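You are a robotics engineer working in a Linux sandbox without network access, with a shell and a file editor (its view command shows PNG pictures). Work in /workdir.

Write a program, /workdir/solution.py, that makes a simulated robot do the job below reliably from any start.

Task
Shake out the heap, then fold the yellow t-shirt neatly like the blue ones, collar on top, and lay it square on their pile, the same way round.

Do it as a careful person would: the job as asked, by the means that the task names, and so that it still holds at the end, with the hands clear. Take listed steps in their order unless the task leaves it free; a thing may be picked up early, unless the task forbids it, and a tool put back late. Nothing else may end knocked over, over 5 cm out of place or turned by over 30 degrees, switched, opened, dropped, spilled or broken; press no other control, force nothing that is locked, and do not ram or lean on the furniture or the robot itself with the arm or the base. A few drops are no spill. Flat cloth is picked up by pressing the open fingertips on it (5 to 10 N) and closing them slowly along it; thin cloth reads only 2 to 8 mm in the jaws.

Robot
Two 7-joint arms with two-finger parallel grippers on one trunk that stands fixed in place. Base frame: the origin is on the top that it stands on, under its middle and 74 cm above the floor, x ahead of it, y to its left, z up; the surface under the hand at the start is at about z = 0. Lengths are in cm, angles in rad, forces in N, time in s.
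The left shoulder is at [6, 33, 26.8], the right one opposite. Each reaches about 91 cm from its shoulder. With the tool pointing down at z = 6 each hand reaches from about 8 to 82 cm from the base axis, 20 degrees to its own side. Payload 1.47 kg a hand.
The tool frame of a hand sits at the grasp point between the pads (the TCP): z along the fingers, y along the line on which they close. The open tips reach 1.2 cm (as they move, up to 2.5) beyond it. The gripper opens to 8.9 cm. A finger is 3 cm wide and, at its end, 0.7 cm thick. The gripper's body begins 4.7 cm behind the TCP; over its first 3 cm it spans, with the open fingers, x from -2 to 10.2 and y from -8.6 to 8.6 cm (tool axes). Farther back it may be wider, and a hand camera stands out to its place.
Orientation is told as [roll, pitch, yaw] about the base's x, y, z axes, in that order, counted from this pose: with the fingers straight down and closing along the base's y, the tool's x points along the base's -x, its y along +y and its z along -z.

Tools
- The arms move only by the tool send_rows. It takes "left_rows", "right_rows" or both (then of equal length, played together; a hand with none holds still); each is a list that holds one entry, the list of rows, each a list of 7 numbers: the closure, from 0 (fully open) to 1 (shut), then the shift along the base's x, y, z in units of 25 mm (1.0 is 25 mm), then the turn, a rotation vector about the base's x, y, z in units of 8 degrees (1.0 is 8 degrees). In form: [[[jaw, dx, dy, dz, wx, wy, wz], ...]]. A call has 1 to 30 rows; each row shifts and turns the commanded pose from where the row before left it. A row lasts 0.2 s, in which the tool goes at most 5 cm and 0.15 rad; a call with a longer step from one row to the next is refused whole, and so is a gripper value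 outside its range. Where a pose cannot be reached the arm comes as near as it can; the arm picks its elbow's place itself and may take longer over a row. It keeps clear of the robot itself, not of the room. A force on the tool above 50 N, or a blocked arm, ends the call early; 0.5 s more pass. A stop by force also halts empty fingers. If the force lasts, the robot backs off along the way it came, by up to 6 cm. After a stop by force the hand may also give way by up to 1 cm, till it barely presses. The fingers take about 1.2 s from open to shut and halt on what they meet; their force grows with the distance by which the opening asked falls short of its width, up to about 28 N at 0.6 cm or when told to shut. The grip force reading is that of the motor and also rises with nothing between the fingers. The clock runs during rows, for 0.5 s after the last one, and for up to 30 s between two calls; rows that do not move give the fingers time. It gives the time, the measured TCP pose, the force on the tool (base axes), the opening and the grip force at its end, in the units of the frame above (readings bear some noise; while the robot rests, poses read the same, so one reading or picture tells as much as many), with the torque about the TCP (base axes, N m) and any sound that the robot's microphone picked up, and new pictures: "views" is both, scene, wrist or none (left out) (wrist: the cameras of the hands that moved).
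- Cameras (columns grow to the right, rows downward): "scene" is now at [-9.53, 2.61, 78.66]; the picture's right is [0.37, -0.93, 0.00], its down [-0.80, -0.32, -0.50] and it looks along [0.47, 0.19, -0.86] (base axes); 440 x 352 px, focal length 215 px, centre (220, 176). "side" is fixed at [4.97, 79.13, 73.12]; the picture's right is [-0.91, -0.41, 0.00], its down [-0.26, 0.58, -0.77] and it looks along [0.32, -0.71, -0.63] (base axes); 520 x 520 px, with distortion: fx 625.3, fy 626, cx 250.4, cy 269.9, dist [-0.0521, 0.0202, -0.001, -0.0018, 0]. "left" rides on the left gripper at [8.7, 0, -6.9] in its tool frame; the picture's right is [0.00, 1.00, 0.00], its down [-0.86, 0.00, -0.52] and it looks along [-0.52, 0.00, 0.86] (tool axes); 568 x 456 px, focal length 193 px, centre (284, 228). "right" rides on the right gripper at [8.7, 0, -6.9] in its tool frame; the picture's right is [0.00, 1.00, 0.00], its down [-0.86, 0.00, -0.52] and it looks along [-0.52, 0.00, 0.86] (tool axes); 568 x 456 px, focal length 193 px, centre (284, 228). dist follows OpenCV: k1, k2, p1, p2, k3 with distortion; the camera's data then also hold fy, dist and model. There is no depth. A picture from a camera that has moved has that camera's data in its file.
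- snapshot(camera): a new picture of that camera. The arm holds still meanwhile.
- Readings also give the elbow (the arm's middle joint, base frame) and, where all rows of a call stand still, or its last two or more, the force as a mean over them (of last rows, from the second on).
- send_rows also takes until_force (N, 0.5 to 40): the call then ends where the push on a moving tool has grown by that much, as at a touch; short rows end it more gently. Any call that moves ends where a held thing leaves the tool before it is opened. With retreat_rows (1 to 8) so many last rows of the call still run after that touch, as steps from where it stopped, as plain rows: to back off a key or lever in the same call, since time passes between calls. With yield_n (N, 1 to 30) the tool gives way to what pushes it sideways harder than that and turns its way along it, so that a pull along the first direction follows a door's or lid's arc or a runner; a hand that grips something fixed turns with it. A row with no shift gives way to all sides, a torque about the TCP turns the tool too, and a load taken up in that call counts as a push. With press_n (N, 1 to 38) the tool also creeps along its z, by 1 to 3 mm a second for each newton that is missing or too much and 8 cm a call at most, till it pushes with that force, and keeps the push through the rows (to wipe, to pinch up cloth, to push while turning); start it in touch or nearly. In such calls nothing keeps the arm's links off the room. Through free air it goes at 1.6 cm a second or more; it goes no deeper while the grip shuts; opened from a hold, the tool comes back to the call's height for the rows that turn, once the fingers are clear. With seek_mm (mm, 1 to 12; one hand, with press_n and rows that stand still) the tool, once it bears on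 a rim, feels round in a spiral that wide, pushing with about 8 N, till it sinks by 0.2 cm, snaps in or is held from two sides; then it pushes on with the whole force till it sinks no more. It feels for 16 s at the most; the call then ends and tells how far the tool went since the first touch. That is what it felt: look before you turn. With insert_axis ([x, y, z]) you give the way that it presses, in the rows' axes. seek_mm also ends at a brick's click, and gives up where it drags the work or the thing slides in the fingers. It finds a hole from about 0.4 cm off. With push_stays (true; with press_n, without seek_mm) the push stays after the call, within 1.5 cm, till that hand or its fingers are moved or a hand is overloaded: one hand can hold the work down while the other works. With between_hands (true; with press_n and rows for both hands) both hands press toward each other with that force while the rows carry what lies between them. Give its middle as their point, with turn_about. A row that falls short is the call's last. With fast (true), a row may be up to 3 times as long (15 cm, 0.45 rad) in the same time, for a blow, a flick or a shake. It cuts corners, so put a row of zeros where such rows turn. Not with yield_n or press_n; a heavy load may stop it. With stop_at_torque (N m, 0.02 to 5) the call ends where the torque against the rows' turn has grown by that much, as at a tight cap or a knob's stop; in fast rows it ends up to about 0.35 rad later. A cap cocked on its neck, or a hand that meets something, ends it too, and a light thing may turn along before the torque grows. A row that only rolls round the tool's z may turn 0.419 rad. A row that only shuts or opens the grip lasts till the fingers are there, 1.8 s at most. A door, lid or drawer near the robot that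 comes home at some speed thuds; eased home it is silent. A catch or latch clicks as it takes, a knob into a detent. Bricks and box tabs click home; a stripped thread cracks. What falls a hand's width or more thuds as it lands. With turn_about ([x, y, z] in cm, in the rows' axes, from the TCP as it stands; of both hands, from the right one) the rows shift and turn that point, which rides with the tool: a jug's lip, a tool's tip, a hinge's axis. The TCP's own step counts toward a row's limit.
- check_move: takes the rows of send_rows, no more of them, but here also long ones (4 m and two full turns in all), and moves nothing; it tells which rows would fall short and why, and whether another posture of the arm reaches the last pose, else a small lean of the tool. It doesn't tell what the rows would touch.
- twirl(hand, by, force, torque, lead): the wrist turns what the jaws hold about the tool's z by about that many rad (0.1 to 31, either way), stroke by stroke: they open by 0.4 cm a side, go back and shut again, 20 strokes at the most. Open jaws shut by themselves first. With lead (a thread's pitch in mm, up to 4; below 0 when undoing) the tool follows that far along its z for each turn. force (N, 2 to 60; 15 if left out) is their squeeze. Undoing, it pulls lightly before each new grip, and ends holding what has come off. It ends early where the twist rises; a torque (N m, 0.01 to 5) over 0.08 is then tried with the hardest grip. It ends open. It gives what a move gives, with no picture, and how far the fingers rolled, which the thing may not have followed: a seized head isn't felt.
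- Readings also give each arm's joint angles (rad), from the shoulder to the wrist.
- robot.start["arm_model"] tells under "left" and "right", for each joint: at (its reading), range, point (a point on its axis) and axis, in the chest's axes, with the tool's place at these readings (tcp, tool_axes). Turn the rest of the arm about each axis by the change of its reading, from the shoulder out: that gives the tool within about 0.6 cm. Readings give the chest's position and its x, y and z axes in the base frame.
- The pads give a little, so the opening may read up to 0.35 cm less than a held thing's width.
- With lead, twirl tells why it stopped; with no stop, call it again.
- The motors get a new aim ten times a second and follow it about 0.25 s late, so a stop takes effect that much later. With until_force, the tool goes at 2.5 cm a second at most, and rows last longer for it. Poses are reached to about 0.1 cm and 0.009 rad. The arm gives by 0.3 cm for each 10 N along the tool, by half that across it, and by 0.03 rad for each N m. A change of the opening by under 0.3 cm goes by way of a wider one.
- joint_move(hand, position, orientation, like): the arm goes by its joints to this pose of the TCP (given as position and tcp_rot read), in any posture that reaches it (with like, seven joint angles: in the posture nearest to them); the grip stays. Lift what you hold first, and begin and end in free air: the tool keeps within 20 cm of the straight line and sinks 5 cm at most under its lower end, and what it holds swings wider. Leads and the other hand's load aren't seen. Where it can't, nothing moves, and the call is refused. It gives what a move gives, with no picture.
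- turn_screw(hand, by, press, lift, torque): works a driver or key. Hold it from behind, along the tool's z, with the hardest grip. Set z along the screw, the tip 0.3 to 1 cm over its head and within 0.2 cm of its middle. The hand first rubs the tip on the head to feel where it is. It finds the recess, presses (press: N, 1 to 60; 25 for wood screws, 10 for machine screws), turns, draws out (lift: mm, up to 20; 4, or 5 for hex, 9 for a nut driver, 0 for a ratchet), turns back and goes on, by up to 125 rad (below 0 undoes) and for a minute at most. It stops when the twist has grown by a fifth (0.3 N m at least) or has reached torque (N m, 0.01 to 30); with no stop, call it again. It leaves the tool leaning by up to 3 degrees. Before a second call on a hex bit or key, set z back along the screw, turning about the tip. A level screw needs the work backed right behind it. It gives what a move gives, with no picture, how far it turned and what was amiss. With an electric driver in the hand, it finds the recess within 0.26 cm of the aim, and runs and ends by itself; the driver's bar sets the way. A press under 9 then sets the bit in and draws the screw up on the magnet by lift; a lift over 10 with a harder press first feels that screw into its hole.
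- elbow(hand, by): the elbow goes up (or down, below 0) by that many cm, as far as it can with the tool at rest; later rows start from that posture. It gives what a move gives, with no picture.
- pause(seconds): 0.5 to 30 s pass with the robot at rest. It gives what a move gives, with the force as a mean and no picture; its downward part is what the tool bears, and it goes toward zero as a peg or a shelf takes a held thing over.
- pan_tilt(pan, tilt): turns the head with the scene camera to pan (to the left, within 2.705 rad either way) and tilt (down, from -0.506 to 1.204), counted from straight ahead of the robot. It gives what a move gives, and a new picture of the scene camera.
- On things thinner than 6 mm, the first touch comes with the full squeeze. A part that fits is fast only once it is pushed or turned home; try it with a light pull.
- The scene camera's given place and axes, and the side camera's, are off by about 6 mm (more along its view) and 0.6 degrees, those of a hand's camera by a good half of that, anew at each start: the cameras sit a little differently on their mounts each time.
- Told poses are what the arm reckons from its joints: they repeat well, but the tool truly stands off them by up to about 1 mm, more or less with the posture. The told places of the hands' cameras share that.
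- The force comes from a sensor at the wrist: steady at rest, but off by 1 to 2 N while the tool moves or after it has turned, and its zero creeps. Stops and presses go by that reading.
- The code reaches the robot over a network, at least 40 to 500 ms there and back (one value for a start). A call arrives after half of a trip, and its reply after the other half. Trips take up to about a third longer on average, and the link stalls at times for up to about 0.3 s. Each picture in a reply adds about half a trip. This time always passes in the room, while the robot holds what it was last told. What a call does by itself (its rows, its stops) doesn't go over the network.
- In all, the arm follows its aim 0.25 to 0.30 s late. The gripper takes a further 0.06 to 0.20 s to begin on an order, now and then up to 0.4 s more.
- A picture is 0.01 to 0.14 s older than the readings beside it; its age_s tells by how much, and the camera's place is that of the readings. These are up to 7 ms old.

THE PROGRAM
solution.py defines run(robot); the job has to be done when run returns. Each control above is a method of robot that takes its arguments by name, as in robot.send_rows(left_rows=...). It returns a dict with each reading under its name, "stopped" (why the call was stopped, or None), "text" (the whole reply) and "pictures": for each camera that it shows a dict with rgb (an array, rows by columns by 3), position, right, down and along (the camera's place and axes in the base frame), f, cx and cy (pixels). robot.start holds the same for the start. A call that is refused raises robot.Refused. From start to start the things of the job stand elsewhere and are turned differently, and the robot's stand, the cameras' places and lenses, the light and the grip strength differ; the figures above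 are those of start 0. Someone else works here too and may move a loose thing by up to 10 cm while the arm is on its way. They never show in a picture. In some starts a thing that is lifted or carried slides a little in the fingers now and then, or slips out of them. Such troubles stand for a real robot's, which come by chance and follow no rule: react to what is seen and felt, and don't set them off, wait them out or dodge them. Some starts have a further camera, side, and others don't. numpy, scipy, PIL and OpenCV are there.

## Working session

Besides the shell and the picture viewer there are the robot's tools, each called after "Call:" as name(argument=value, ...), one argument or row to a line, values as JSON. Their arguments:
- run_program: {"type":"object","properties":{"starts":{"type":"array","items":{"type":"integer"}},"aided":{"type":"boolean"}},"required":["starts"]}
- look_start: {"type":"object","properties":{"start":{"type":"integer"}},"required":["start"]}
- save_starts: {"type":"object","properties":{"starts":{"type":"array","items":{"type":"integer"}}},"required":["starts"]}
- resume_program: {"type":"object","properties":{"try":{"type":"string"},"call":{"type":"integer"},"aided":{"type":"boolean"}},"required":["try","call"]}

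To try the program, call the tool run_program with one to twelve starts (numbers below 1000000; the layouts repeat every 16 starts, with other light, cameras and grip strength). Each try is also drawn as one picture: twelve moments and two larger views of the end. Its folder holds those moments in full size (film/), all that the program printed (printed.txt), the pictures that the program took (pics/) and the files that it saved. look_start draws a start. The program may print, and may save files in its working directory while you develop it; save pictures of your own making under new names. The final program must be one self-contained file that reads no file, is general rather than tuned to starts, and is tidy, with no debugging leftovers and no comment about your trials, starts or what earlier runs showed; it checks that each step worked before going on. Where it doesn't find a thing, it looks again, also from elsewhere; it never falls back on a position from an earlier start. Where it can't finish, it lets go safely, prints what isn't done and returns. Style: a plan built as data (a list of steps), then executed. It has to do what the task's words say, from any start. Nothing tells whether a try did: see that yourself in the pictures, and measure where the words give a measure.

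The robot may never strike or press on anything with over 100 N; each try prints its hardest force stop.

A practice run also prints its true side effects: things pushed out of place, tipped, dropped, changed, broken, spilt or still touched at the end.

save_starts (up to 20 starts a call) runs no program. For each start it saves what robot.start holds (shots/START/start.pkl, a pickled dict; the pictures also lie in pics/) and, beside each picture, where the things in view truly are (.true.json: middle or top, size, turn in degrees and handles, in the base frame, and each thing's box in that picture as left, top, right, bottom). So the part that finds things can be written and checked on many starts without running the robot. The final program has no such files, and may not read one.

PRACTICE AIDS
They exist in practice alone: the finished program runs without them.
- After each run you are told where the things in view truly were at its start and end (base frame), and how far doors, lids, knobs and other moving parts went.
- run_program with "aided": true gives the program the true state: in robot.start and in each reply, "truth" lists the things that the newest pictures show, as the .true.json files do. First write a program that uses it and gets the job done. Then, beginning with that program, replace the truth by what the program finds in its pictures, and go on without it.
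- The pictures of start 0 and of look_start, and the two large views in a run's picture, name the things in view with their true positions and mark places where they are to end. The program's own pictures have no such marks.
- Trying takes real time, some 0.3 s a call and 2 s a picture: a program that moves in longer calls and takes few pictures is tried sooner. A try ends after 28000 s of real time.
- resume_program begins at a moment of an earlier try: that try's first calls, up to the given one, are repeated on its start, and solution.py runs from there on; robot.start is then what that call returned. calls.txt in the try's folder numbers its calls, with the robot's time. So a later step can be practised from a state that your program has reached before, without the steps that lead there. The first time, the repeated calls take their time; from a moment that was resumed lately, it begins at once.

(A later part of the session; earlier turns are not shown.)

View /workdir/view/a.png

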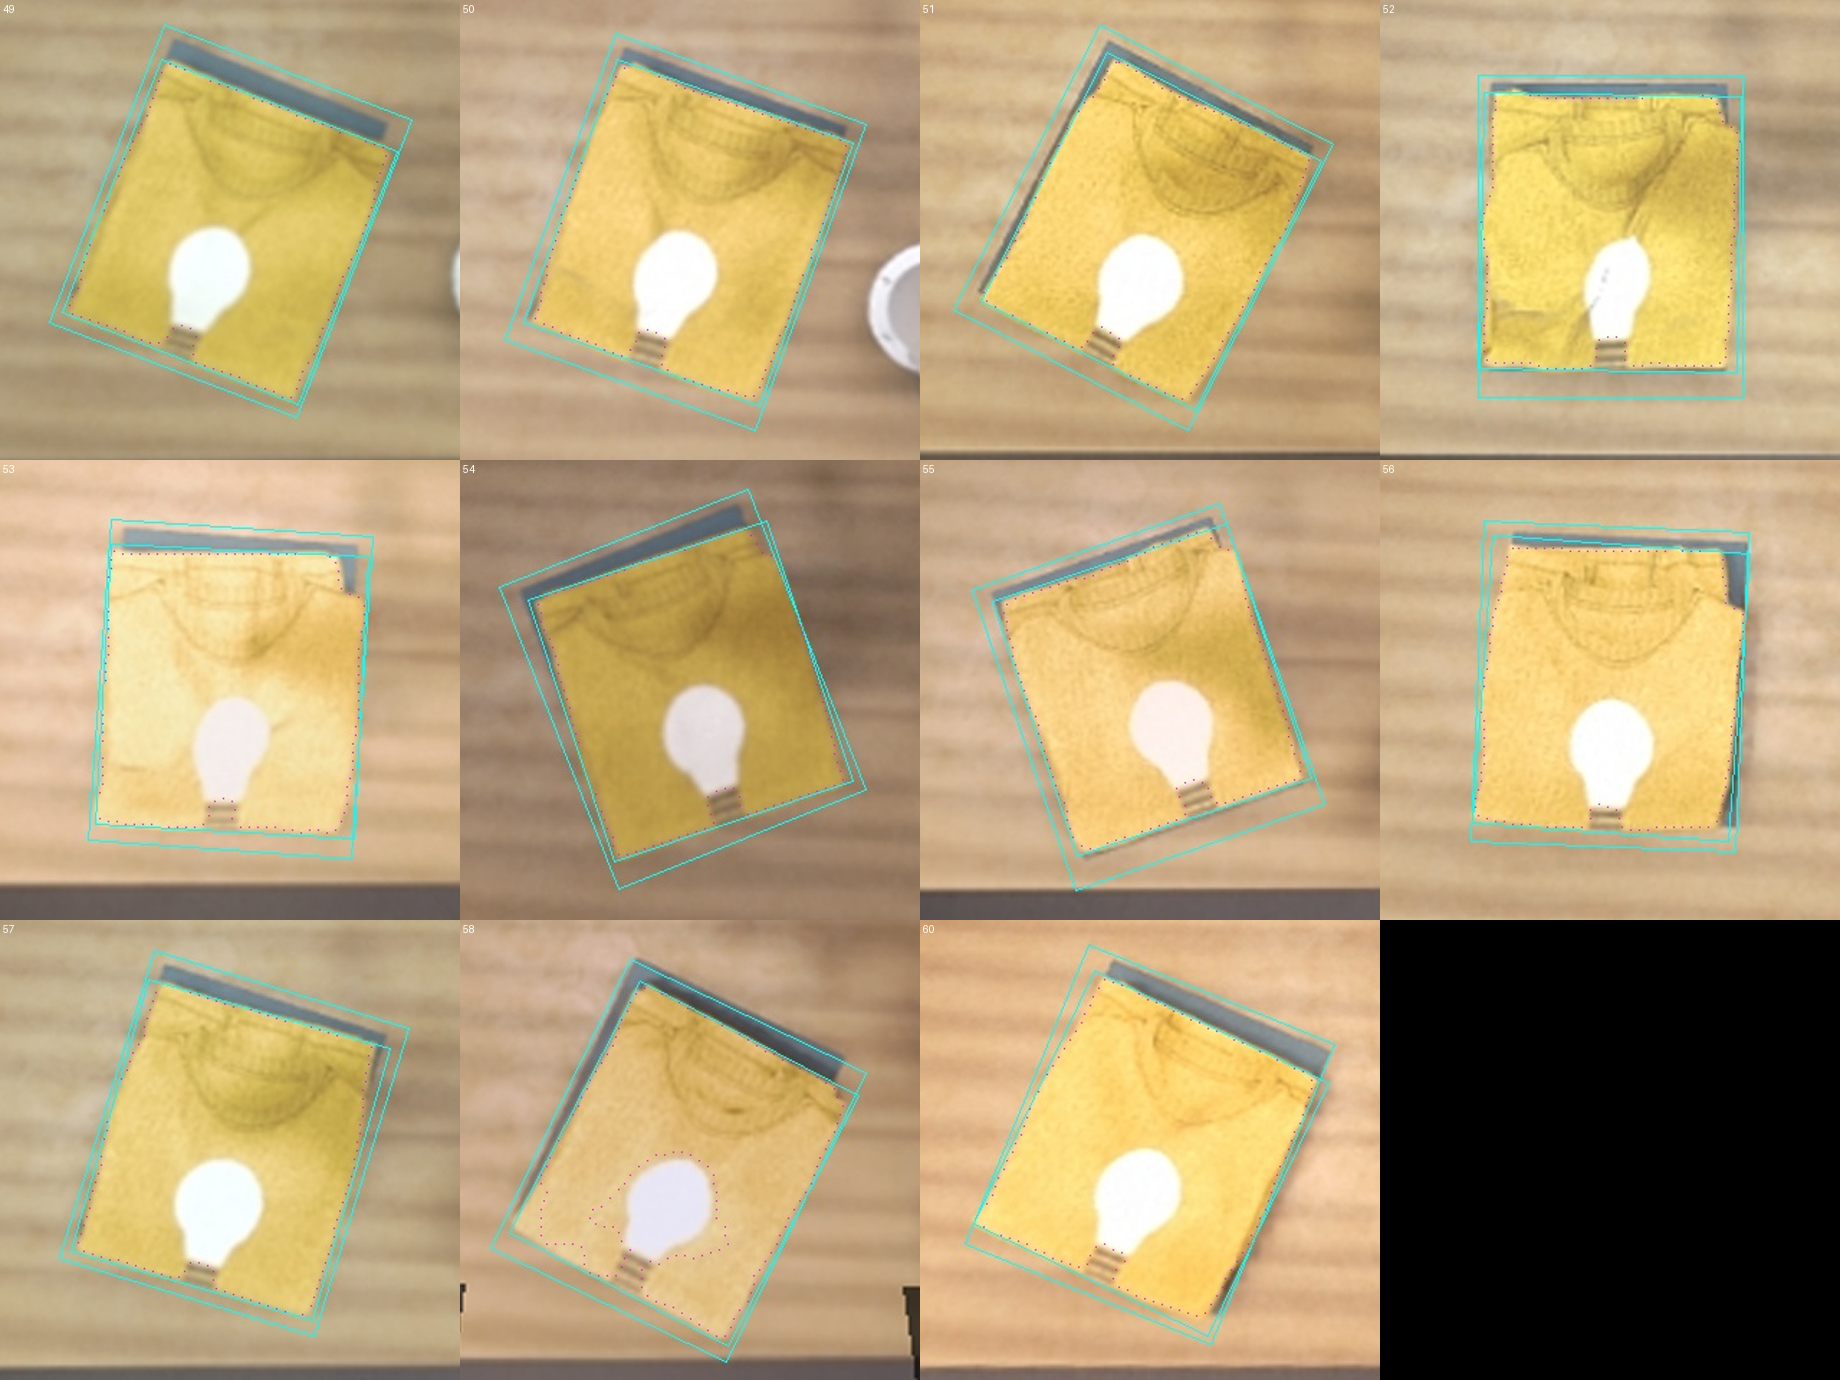

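```bash
cd /workdir && for s in 54 57; do echo == $s; grep -n -B5 -A4 'force on the tool passed' runs/039_start$s/log.txt | grep -v '^[0-9]*-       B' | sed 's/the force on the tool passed its limit at 50 N (the readings are from after the stop); the commanded pose is now the measured one/FORCE/' | cut -c1-215 | awk '!seen[$0]++' | head -64; done
```

```text
== 54
414-       T [62.3 15.9 0.5] [57.2 6.5 1.3] [61.8 4.5 1.3] [65.1 10.3 0.7] n[65.1 7.7 3.9] 0.17 8.1
415-  #250 r2712 t614.0  L[31.9 55.8 40.3] F[-0.1 0.1 0.4] o8.88 j -0.7 -0.4 -0.0 ez56 R[32.1 -38.0 40.6] F[-1.1 1.0 -1.1] o8.88 j 0.4 -0.7 0.8 ez52
416-  #251 r2718 t620.2  L[31.9 55.9 40.3] F[-0.3 0.1 0.2] o8.88 j -0.7 -0.4 -0.0 ez56 R[67.2 -0.4 14.9] F[-15.6 -6.3 4.4] o4.44 j 0.9 0.6 1.4 ez49
417-       T [62.3 15.9 0.5] [57.2 6.5 1.3] [61.8 4.5 1.3] [65.1 10.3 0.7] n[65.1 7.7 3.9] 0.17 8.1
418-hover right 0.0 0.0
419:  #253 r2721 t621.8 stopped in row 2 (right hand): FORCE L[31.9 55.9 40.3] F[-0.1 -0.1 0.1] o8.88 j -0.7 -0.4 -0.0 ez56 R[67.2 0.3 14.0] F[-2.6 0.4 0.5] o4.28 j 0.9 0.6 1.5 ez48
420:off right [10.03  0.02] [69.3 -0.1  2.2] stops so far: 1, the hardest at 50 N | stopped in row 2 (right hand): FORCE
421:SETBACK pick up the heap stopped in row 2 (right hand): FORCE
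422-  #254 r2722 t623.3  L[31.9 55.9 40.3] F[-0.4 0.1 0.1] o6.21 j -0.7 -0.4 -0.0 ez56 R[67.2 0.2 13.8] F[-1.4 0.1 -0.6] o6.21 j 0.9 0.6 1.5 ez48
423-  #255 r2724 t624.5  L[31.9 55.9 40.3] F[-0.4 0.3 0.1] o6.21 j -0.7 -0.4 -0.0 ez56 R[67.2 0.1 19.5] F[-1.1 0.2 -0.6] o6.21 j 0.8 0.5 1.3 ez50
424-STEP pick up the heap @255 r2724
425-  #256 r2730 t630.0  L[52.5 6.7 44.4] F[-0.5 0.1 0.7] o8.88 j -0.3 0.1 0.6 ez55 R[32.0 -35.4 40.4] F[-1.2 1.2 -1.1] o8.72 j 0.4 -0.7 0.9 ez52
--
820-loaded <28.1 9.9 -6.0deg 26.8x23.5> <27.0 9.4 -9.2deg 24.0x22.0>
821-push plan 3.36 [ 14.  +0.j  -14.5+71.4j   0.  +0.j ] [0.13 0.36 0.  ]
822-push (14+0j) 0.13 (-15.6-2j) 1.23
823-  #509 r4920 t1287.6  L[9.2 9.6 12.8] F[-0.7 0.3 0.1] o8.83 j 1.2 -0.8 1.2 ez51 R[31.9 -32.2 40.5] F[-1.6 1.3 -0.9] o8.83 j 0.8 -0.8 1.1 ez51
824-  #510 r4924 t1293.5  L[9.2 9.6 1.9] F[-0.1 -0.3 0.0] o8.83 j 1.1 -0.3 1.3 ez56 R[31.9 -32.2 40.5] F[-1.8 1.2 -0.7] o8.83 j 0.8 -0.8 1.1 ez51
825:  #511 r4936 t1296.0 stopped in row 9 (left hand): FORCE L[19.8 7.6 1.4] F[0.2 -0.1 -0.2] o8.83 j 0.6 -0.1 1.2 ez56 R[31.9 -32.2 40.5] F[-1.6 1.2 -1.0] o8.83 j 0.8 -0.8 1.1 ez51
826:off left [13.73  0.05] [23.8  6.9 12.1] stops so far: 2, the hardest at 50 N | stopped in row 9 (left hand): FORCE
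827:SETBACK put the pile back stopped in row 9 (left hand): FORCE
828-  #512 r4943 t1297.5  L[20.1 7.4 2.0] F[-3.8 3.5 17.7] o6.51 j 0.7 -0.1 1.0 ez56 R[31.9 -32.2 40.5] F[-1.5 1.2 -1.2] o6.23 j 0.8 -0.8 1.1 ez51
829-  #513 r4947 t1298.7 stopped in row 3 (left hand): the held thing left the tool; the commanded pose is now the measured one L[20.4 7.2 4.8] F[1.1 -4.4 4.0] o6.23 j 0.7 -0.2 0.9 ez56 R[31.9 -32.2 40.5] F[-1.8 1.3
830-off left [1.57e+01 1.00e-02] [20.1  7.6 18. ] stops so far: 2, the hardest at 50 N | stopped in row 3 (left hand): the held thing left the tool; the commanded pose is now the measured one
831-off right [0.14 0.  ] [ 32.  -32.1  38. ] stops so far: 2, the hardest at 50 N | stopped in row 3 (left hand): the held thing left the tool; the commanded pose is now the measured one
== 57
151-  #105 r1685 t269.1  L[54.9 23.0 15.4] F[1.0 -0.1 0.4] o4.23 j 0.1 0.2 -0.6 ez55 R[16.2 -11.4 15.4] F[-0.1 0.1 0.0] o4.23 j 1.1 -0.8 -1.2 ez51
152-       T [45.4 15.1 1.1] [27.7 42.3 0.6] [56.5 21.8 0.4] [19.4 -9.5 4.8] n[43.1 -3.4 0.2] 0.63 5.3
153-hover left 0.0 0.0
154-  #107 r1690 t270.7  L[55.0 23.0 4.6] F[1.1 0.0 0.7] o4.23 j 0.1 0.4 -0.6 ez52 R[16.2 -11.5 4.6] F[0.3 0.1 0.4] o4.23 j 1.1 -0.4 -1.2 ez56
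155-  #108 r1703 t272.3  L[55.1 23.0 2.6] F[-1.0 -0.1 9.9] o4.27 j 0.1 0.4 -0.6 ez51 R[16.4 -11.2 2.5] F[2.5 1.6 9.8] o4.41 j 1.1 -0.3 -1.2 ez56
156:  #109 r1715 t273.9 stopped in row 5 (right hand): FORCE L[54.7 22.4 2.8] F[0.2 -0.2 2.4] o1.68 j 0.1 0.4 -0.6 ez51 R[16.8 -10.8 2.6] F[-0.4 -0.3 3.1] o2.55 j 1.1 -0.3 -1.2 ez57
157:off left [1.34 0.01] [53.5 21.7 -0. ] stops so far: 1, the hardest at 50 N | stopped in row 5 (right hand): FORCE
158:off right [1.16 0.  ] [ 17.8 -10.3  -0. ] stops so far: 1, the hardest at 50 N | stopped in row 5 (right hand): FORCE
159:SETBACK lay it out by the sleeves stopped in row 5 (right hand): FORCE
160-  #110 r1726 t275.5  L[54.7 22.4 2.8] F[0.6 0.3 0.5] o6.16 j 0.1 0.4 -0.6 ez51 R[16.8 -10.8 2.5] F[-0.3 0.0 3.2] o2.55 j 1.1 -0.3 -1.2 ez57
161-  #111 r1747 t279.2  L[31.9 51.4 40.5] F[0.2 0.7 0.5] o8.89 j -0.4 -0.5 0.2 ez55 R[16.8 -10.8 2.5] F[-0.4 -0.1 3.9] o2.55 j 1.1 -0.3 -1.2 ez57
162-STEP shake it out @111 r1747
163-  #112 r1757 t284.4  L[31.9 51.3 40.5] F[0.7 0.3 0.7] o8.89 j -0.4 -0.5 0.2 ez55 R[31.9 12.2 60.5] F[0.3 0.5 -0.2] o0.0 j 1.0 0.1 -1.5 ez56
--
179-hover left 0.0 0.0
180-  #121 r1770 t301.5  L[26.6 40.6 4.6] F[0.1 -0.3 -0.1] o4.3 j -0.2 -0.5 1.4 ez55 R[32.0 -28.9 40.4] F[0.1 -0.4 0.2] o8.86 j 0.4 -0.7 1.0 ez53
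181-  #122 r1776 t303.0  L[26.9 40.7 2.4] F[1.8 -0.5 6.5] o4.41 j -0.2 -0.3 1.4 ez56 R[32.0 -28.9 40.4] F[0.1 -0.5 0.2] o8.86 j 0.4 -0.7 1.0 ez53
182:  #123 r1795 t306.8 stopped in row 6 (left hand): FORCE L[26.7 40.8 2.6] F[-0.5 -0.1 3.1] o1.19 j -0.2 -0.3 1.4 ez56 R[32.0 -28.9 40.4] F[0.0 -0.3 0.1] o8.86 j 0.4 -0.7 1.0 ez53
183:off left [0.33 0.01] [26.5 40.7 -0.2] stops so far: 2, the hardest at 50 N | stopped in row 6 (left hand): FORCE
184:SETBACK pick up the heap stopped in row 6 (left hand): FORCE
185-  #124 r1802 t308.4  L[26.6 40.8 2.5] F[0.2 0.2 -0.3] o6.26 j -0.2 -0.3 1.4 ez56 R[32.0 -28.9 40.4] F[-0.2 -0.3 0.2] o6.23 j 0.4 -0.7 1.0 ez53
186-  #125 r1804 t309.9  L[26.6 40.8 20.4] F[0.7 0.0 -0.3] o6.26 j -0.2 -1.0 1.4 ez48 R[32.0 -28.9 40.4] F[0.2 -0.6 0.3] o6.23 j 0.4 -0.7 1.0 ez53
187-STEP pick up the heap @125 r1804
188-  #126 r1807 t313.1  L[26.0 11.5 44.5] F[1.3 0.3 0.1] o8.89 j 0.5 -0.7 0.7 ez53 R[32.0 -30.7 40.4] F[-0.3 -0.3 0.0] o8.89 j 0.4 -0.7 0.9 ez53
```

```bash
cd /workdir && grep -H '^SETBACK.*force on the tool' runs/0[23]*/log.txt | cut -c1-120; echo; grep -h '^  #' runs/039_start57/log.txt | grep -E 'F\[[^]]* ([6-9]|[1-9][0-9])\.[0-9]\]' | sed 's/ j [^R]*ez[0-9]*//g' | cut -c1-150 | head -50
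```

```text
runs/023_start2/log.txt:SETBACK take its lowest corner stopped in row 5 (left hand): the force on the tool passed its li
runs/027_start11/log.txt:SETBACK fold in the right side stopped in row 4 (right hand): the force on the tool passed its 
runs/027_start11/log.txt:SETBACK lay it on the pile stopped in row 3 (right hand): the force on the tool passed its limi
runs/039_start54/log.txt:SETBACK pick up the heap stopped in row 2 (right hand): the force on the tool passed its limit 
runs/039_start54/log.txt:SETBACK put the pile back stopped in row 9 (left hand): the force on the tool passed its limit 
runs/039_start57/log.txt:SETBACK lay it out by the sleeves stopped in row 5 (right hand): the force on the tool passed i
runs/039_start57/log.txt:SETBACK pick up the heap stopped in row 6 (left hand): the force on the tool passed its limit a

  #17 r60 t43.7  L[32.1 51.2 40.5] F[2.2 -0.5 1.3] o8.89 R[26.6 -0.8 2.7] F[-0.2 -1.9 14.9] o4.41
  #35 r370 t92.7  L[32.1 57.9 40.4] F[2.1 -0.2 1.5] o8.89 R[33.4 18.8 2.6] F[0.6 -1.3 10.0] o4.3
  #36 r427 t97.0  L[32.1 57.9 40.4] F[2.6 0.0 1.7] o8.89 R[33.2 18.8 2.8] F[1.9 0.2 6.5] o0.77
  #58 r861 t151.2  L[32.1 51.3 40.5] F[2.5 0.1 1.7] o8.86 R[33.2 8.1 2.8] F[-1.9 -3.9 17.0] o4.51
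  #59 r940 t155.5  L[32.1 51.3 40.5] F[2.4 0.1 1.8] o8.86 R[33.1 8.2 3.3] F[-0.8 -2.0 12.6] o0.88
  #81 r1286 t207.9  L[32.1 51.3 40.5] F[2.6 0.2 1.5] o8.89 R[28.3 7.1 2.5] F[-2.4 -2.4 14.0] o4.3
  #91 r1463 t230.3  L[30.3 11.2 2.6] F[0.4 1.9 15.9] o4.38 R[55.7 -0.9 25.8] F[-0.2 -0.7 -0.2] o0.38
  #108 r1703 t272.3  L[55.1 23.0 2.6] F[-1.0 -0.1 9.9] o4.27 R[16.4 -11.2 2.5] F[2.5 1.6 9.8] o4.41
  #122 r1776 t303.0  L[26.9 40.7 2.4] F[1.8 -0.5 6.5] o4.41 R[32.0 -28.9 40.4] F[0.1 -0.5 0.2] o8.86
  #132 r1817 t321.4  L[26.2 41.0 2.4] F[1.7 -0.2 7.6] o4.38 R[32.0 -28.9 40.4] F[-0.2 -0.6 0.1] o8.89
  #133 r1847 t326.4  L[26.0 41.1 2.6] F[-1.8 0.4 10.1] o0.32 R[32.0 -28.9 40.4] F[0.2 -0.5 0.1] o8.89
  #146 r1973 t357.1  L[31.9 51.2 40.4] F[0.7 0.0 0.2] o8.89 R[17.8 13.3 2.5] F[-0.2 -1.5 9.9] o4.27
  #156 r2119 t380.1  L[29.1 6.7 2.5] F[-1.9 0.7 13.3] o4.38 R[55.5 -1.0 25.9] F[-0.1 -0.6 0.0] o0.38
  #173 r2363 t425.1  L[57.6 24.2 2.6] F[-1.0 0.4 9.9] o4.27 R[19.6 -6.4 2.4] F[1.0 1.8 12.5] o4.51
  #174 r2386 t428.0  L[56.2 23.0 2.7] F[2.1 0.3 5.3] o0.32 R[20.8 -5.5 2.8] F[-2.4 -2.0 10.5] o1.61
  #188 r2509 t465.7  L[49.4 26.6 2.6] F[-3.3 -1.5 6.5] o4.3 R[47.9 -4.4 2.5] F[-1.8 0.8 7.0] o4.3
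  #207 r2650 t511.8  L[32.0 68.8 40.4] F[2.0 0.1 1.9] o8.89 R[27.4 29.2 2.5] F[0.7 -1.0 8.9] o4.38
  #208 r2692 t520.9  L[32.0 68.8 40.4] F[2.2 -0.3 2.0] o8.89 R[27.4 29.4 2.8] F[1.4 -0.1 7.6] o0.77
  #217 r2793 t541.2  L[39.0 15.2 2.6] F[2.0 2.3 12.0] o4.3 R[55.6 -0.8 25.7] F[0.0 -0.4 -0.3] o0.45
  #218 r2829 t550.2  L[38.7 15.2 2.8] F[3.4 0.6 7.9] o0.66 R[55.6 -0.8 25.7] F[0.0 -0.3 0.0] o0.45
  #235 r2987 t591.4  L[51.7 20.1 2.6] F[-1.8 0.2 11.1] o4.38 R[19.4 -8.9 2.5] F[2.5 1.2 9.5] o4.48
  #236 r3004 t594.4  L[50.5 19.0 2.8] F[2.1 1.0 4.0] o0.28 R[20.6 -7.7 2.9] F[-2.6 -2.3 14.5] o0.38
  #250 r3105 t630.2  L[50.2 29.9 2.5] F[-3.0 -2.1 7.0] o4.38 R[53.8 -1.7 2.5] F[-0.7 0.2 5.5] o4.3
  #251 r3120 t633.2  L[50.7 29.2 2.8] F[-2.9 0.4 5.1] o0.32 R[54.0 -0.5 2.6] F[-0.2 -0.1 7.5] o0.35
  #266 r3218 t668.7  L[61.6 -8.4 2.6] F[-1.5 0.9 7.2] o4.38 R[25.5 -10.6 2.5] F[-1.3 1.2 10.2] o4.41
  #267 r3234 t671.8  L[61.7 -6.6 2.8] F[-0.4 -1.7 4.5] o0.56 R[25.4 -8.9 2.8] F[-1.3 -3.3 11.3] o0.32
  #278 r3284 t693.2  L[29.6 29.4 2.7] F[1.8 -2.7 12.6] o4.41 R[32.0 -33.3 40.5] F[-0.5 -0.8 -0.1] o8.89
  #279 r3300 t696.2  L[29.5 27.6 3.0] F[2.7 0.0 6.9] o0.38 R[32.0 -33.3 40.5] F[-0.8 -0.7 0.2] o8.89
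  #288 r3346 t715.1  L[61.1 25.1 2.6] F[-1.8 -1.1 7.0] o4.3 R[32.0 -33.3 40.5] F[-0.7 -1.0 0.0] o8.89
  #292 r3375 t722.1  L[61.0 24.1 2.6] F[-1.4 -0.9 7.0] o4.27 R[32.0 -33.3 40.5] F[-0.5 -1.3 0.1] o8.89
  #304 r3427 t747.3  L[20.0 17.3 2.8] F[3.7 1.6 10.9] o4.38 R[17.9 1.8 2.6] F[1.6 -3.0 10.6] o4.38
  #305 r3443 t750.3  L[21.8 17.4 2.9] F[-0.1 -1.5 7.5] o0.24 R[19.7 1.9 2.8] F[-2.0 -0.3 5.6] o0.24
  #329 r3539 t829.2  L[46.0 16.4 2.8] F[3.2 0.2 9.6] o4.44 R[44.8 0.6 3.2] F[-5.9 -6.2 20.7] o4.41
  #330 r3560 t832.2  L[47.7 16.1 3.3] F[-3.9 -0.8 16.3] o0.8 R[46.6 0.6 3.5] F[-1.4 0.0 6.0] o0.77
```

```bash
cd /workdir && python3 - <<'E'
import glob,re
from PIL import Image,ImageDraw
tiles=[]
fs=sorted(glob.glob(f'runs/039_start57/v*.jpg'))
fs=[f for f in fs if re.search('_(heap|line|diag|sleeves|open|flat)',f)]
for f in fs:
    im=Image.open(f).resize((312,300)); d=ImageDraw.Draw(im)
    d.text((3,3),f.split('/')[-1][:-4],fill='white'); tiles.append(im)
C=6;R=(len(tiles)+C-1)//C
sheet=Image.new('RGB',(312*C,300*R))
for i,im in enumerate(tiles): sheet.paste(im,((i%C)*312,(i//C)*300))
sheet.save('view/a.png'); print(len(tiles))
E
cat > /tmp/seq.sh <<'E'
#!/bin/bash
grep -E '^(STEP|SETBACK|collar|hem |FORCED|FAIL|taut)' /workdir/runs/$1_start$2/log.txt | awk '/^STEP/{sub(/^STEP /,""); n=split($0,w," "); printf "%s_%s %s; ", w[1], w[n-2], w[n-1]; next}/^taut/{printf "taut %.0f; ", $2; next}/^SETBACK/{printf "\n >> %s\n", substr($0,9,90); next}{printf "[%s] ", substr($0,1,60)}'; echo
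E
chmod +x /tmp/seq.sh; /tmp/seq.sh 039 57
```

```text
21
look_table @0; have_way @8; pick_heap @8; shake_out @18; trail_table @20; pick_heap @24; shake_out @36; trail_table @38; take_corner @39; 
 >> take its lowest corner the shirt hangs too short for both hands
shake_out @46; trail_table @48; pick_heap @51; shake_out @59; trail_table @61; take_corner @62; 
 >> take its lowest corner the shirt hangs too short for both hands
shake_out @69; trail_table @71; pick_heap @74; shake_out @82; trail_table @84; take_corner @85; lay_corner @93; taut 50; [hem 24.3 0.65 1124 -0.36] lay_sleeves @102; [collar <43.0 -4.4 132.5deg 0.0x34.8> 0.19 1120.0625] 
 >> lay it out by the sleeves stopped in row 5 (right hand): the force on the tool passed its 
shake_out @111; 
 >> shake it out the cloth slipped out of the fingers
have_way @114; pick_heap @114; 
 >> pick up the heap stopped in row 6 (left hand): the force on the tool passed its limit at 5
pick_heap @125; shake_out @133; trail_table @135; pick_heap @139; shake_out @147; trail_table @149; take_corner @150; lay_corner @158; taut 45; [hem 24.1 0.65 1203 -0.34] lay_sleeves @167; [collar <44.7 -2.2 129.5deg 0.0x34.8> 0.13 1200.5] taut 51; lay_hem @181; [hem 32.3 0.94 1067 -0.05] taut 31; see_flat @195; 
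 >> see that it lies flat the shirt lies with its front up
have_way @200; pick_heap @200; shake_out @208; trail_table @210; take_corner @211; lay_corner @219; taut 48; [hem 24.2 0.64 857 -0.47] lay_sleeves @228; [collar <36.5 -5.3 121.6deg 0.0x34.8> 0.3 856.1875] taut 45; lay_hem @243; [hem 33.2 0.95 1220 0.11] taut 30; see_flat @257; fold_side @260; fold_side @271; fold_over @297; see_neatly @307; bring_it @309; lay_pile @323; see_pile @334; put_back @337; see_pile @350; 
```

View /workdir/view/a.png

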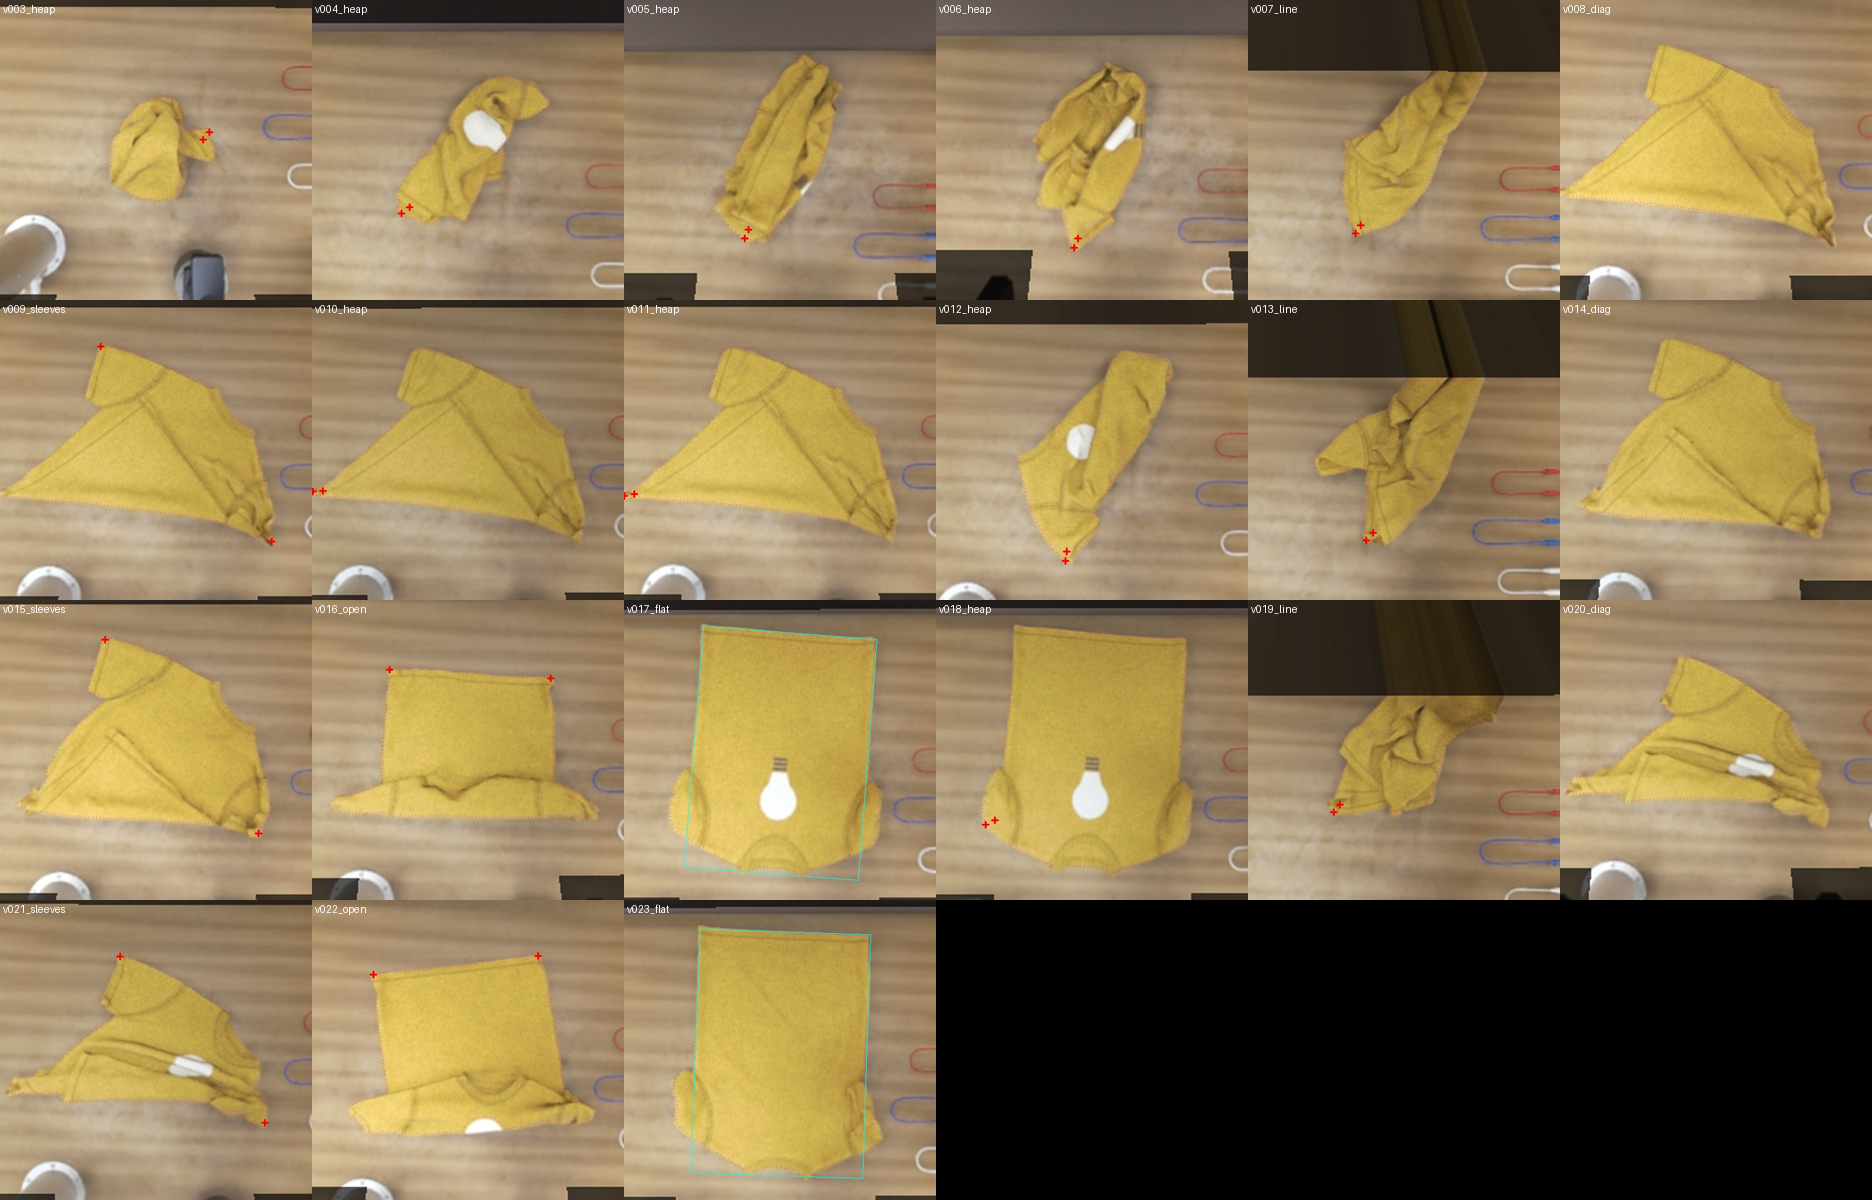

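```bash
cd /workdir && cat > /tmp/chain.py <<'E'
import glob,re,sys
from PIL import Image,ImageDraw
run,s,pat=sys.argv[1:4]; lo=int(sys.argv[4]) if len(sys.argv)>4 else 0
tiles=[]
fs=sorted(glob.glob(f'/workdir/runs/{run}_start{s}/v*.jpg'))
fs=[f for f in fs if re.search(f'_({pat})',f) and int(f.split('/v')[-1][:3])>=lo]
for f in fs:
    im=Image.open(f).resize((270,260)); d=ImageDraw.Draw(im)
    d.text((3,3),f.split('/')[-1][:-4],fill='white'); tiles.append(im)
C=7;R=(len(tiles)+C-1)//C
sheet=Image.new('RGB',(270*C,260*R))
for i,im in enumerate(tiles): sheet.paste(im,((i%C)*270,(i//C)*260))
sheet.save('/workdir/view/a.png'); print(len(tiles))
E
python3 /tmp/chain.py 039 48 'heap|line|diag|open|flat'; /tmp/seq.sh 039 48; grep -B7 -A3 'arm fell short' runs/039_start48/log.txt | grep -v '^       B' | cut -c1-220 | head -20
```

```text
44
look_table @0; have_way @10; pick_heap @10; 
 >> pick up the heap the shirt is no longer where it was seen
pick_heap @18; shake_out @26; trail_table @28; pick_heap @32; shake_out @43; trail_table @45; take_corner @46; lay_corner @54; taut 52; [hem 35.9 0.77 881 -0.45] lay_sleeves @63; [collar <44.0 54.4 -129.5deg 0.0x35.6> 0.57 875.8125] 
 >> lay it out by the sleeves the collar does not lie free
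have_way @67; pick_heap @67; shake_out @75; trail_table @77; pick_heap @81; shake_out @92; trail_table @94; take_corner @95; lay_corner @103; taut 46; [hem 19.0 0.52 996 -0.52] lay_sleeves @112; [collar <43.0 15.2 120.8deg 0.0x35.6> 0.37 990.5] taut 44; lay_hem @126; [hem 30.2 0.87 1381 0.11] taut 29; see_flat @142; 
 >> see that it lies flat the shirt lies with its front up
have_way @147; pick_heap @147; shake_out @155; trail_table @157; pick_heap @161; shake_out @169; trail_table @171; take_corner @172; lay_corner @183; taut 42; [hem 39.5 0.86 971 -0.16] lay_sleeves @192; [collar <28.2 48.4 -4.3deg 0.0x35.6> 0.6 972.5625] 
 >> lay it out by the sleeves the collar does not lie free
have_way @196; pick_heap @196; shake_out @204; trail_table @206; pick_heap @210; shake_out @220; trail_table @222; pick_heap @226; shake_out @234; trail_table @236; take_corner @237; lay_corner @245; taut 47; [hem 32.9 0.89 1380 -0.11] lay_hem @254; [hem 32.9 0.89 1380 -0.1] taut 32; see_flat @268; 
 >> see that it lies flat the shirt lies with its front up
have_way @273; pick_heap @273; shake_out @281; trail_table @283; pick_heap @287; shake_out @295; trail_table @297; take_corner @298; lay_corner @306; taut 50; [hem 36.3 0.77 879 0.03] lay_sleeves @315; [collar <50.8 31.9 175.4deg 0.0x35.6> 0.46 877.125] 
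 >> lay it out by the sleeves the collar does not lie free
have_way @319; pick_heap @319; shake_out @327; trail_table @329; pick_heap @333; shake_out @343; trail_table @345; take_corner @346; lay_corner @354; taut 50; [hem 37.8 0.75 1079 -0.2] lay_sleeves @364; [collar <47.2 56.8 -118.3deg 0.0x35.6> 0.58 1078.8125] 
 >> lay it out by the sleeves the collar does not lie free
have_way @368; pick_heap @368; shake_out @376; trail_table @378; pick_heap @382; shake_out @391; trail_table @393; take_corner @394; lay_corner @405; taut 49; [hem 30.2 0.7 938 -0.34] lay_sleeves @414; [collar <45.5 53.2 -129.5deg 0.0x35.6> 0.54 941.25] 
 >> lay it out by the sleeves the collar does not lie free
have_way @418; pick_heap @418; shake_out @426; trail_table @428; pick_heap @432; shake_out @443; trail_table @445; take_corner @446; lay_corner @457; taut 41; [hem 32.3 0.69 766 0.22] lay_sleeves @466; [collar <43.2 16.4 117.7deg 0.0x35.6> 0.6 765.4375] 
 >> lay it out by the sleeves the collar does not lie free
have_way @470; pick_heap @470; shake_out @478; trail_table @480; take_corner @481; lay_corner @489; taut 53; [hem 32.3 0.89 1447 -0.13] lay_hem @498; [hem 32.0 0.89 1446 -0.13] 
 >> lay it flat by the hem the left arm fell short
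have_way @506; pick_heap @506; shake_out @515; trail_table @517; pick_heap @521; [FAIL TimeoutError('dev limit') ^^^^^^^^^^^^^] 
  #502 r5174 t1130.0  L[56.7 46.5 23.2] F[0.4 -0.2 -0.3] o5.48 j -2.3 -0.5 1.6 ez52 R[51.8 7.3 23.0] F[-0.6 -0.2 0.2] o5.48 j 3.1 -1.0 -0.9 ez41
elbow right 1.18
  #503 r5175 t1131.3  L[57.5 46.8 22.5] F[0.2 -0.2 -0.3] o4.29 j -2.4 -0.5 1.7 ez51 R[51.8 7.4 23.0] F[-0.4 -0.3 0.2] o4.29 j 3.1 -1.1 -0.9 ez41
off left [10.4   0.71] [64.4 50.3 13. ] right hand out of reach, approached as far as the arm can: row 1 (row 1: joint 1 at its end (1 is at the shoulder); short by 1.5 cm and 0.122 rad)
off right [15.29  1.22] [60.4 18.4 13. ] right hand out of reach, approached as far as the arm can: row 1 (row 1: joint 1 at its end (1 is at the shoulder); short by 1.5 cm and 0.122 rad)
  #504 r5176 t1132.3  L[57.5 46.8 22.5] F[0.2 0.1 -0.5] o4.29 j -2.4 -0.5 1.7 ez51 R[51.8 7.4 23.0] F[-0.5 -0.3 0.1] o4.29 j 3.1 -1.1 -0.9 ez41
elbow right 1.15
SETBACK lay it flat by the hem the left arm fell short
  #505 r5177 t1133.6  L[57.5 46.9 22.5] F[0.1 0.2 -0.1] o6.29 j -2.4 -0.5 1.6 ez52 R[51.9 7.3 23.0] F[-0.4 -0.1 0.2] o6.21 j 3.1 -1.1 -0.9 ez41
  #506 r5178 t1134.4  L[57.5 46.9 22.5] F[0.1 0.2 -0.2] o6.29 j -2.4 -0.5 1.6 ez52 R[51.9 7.3 23.0] F[-0.5 -0.2 0.2] o6.21 j 3.1 -1.1 -0.9 ez41
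STEP have the pile out of the way @506 r5178
```

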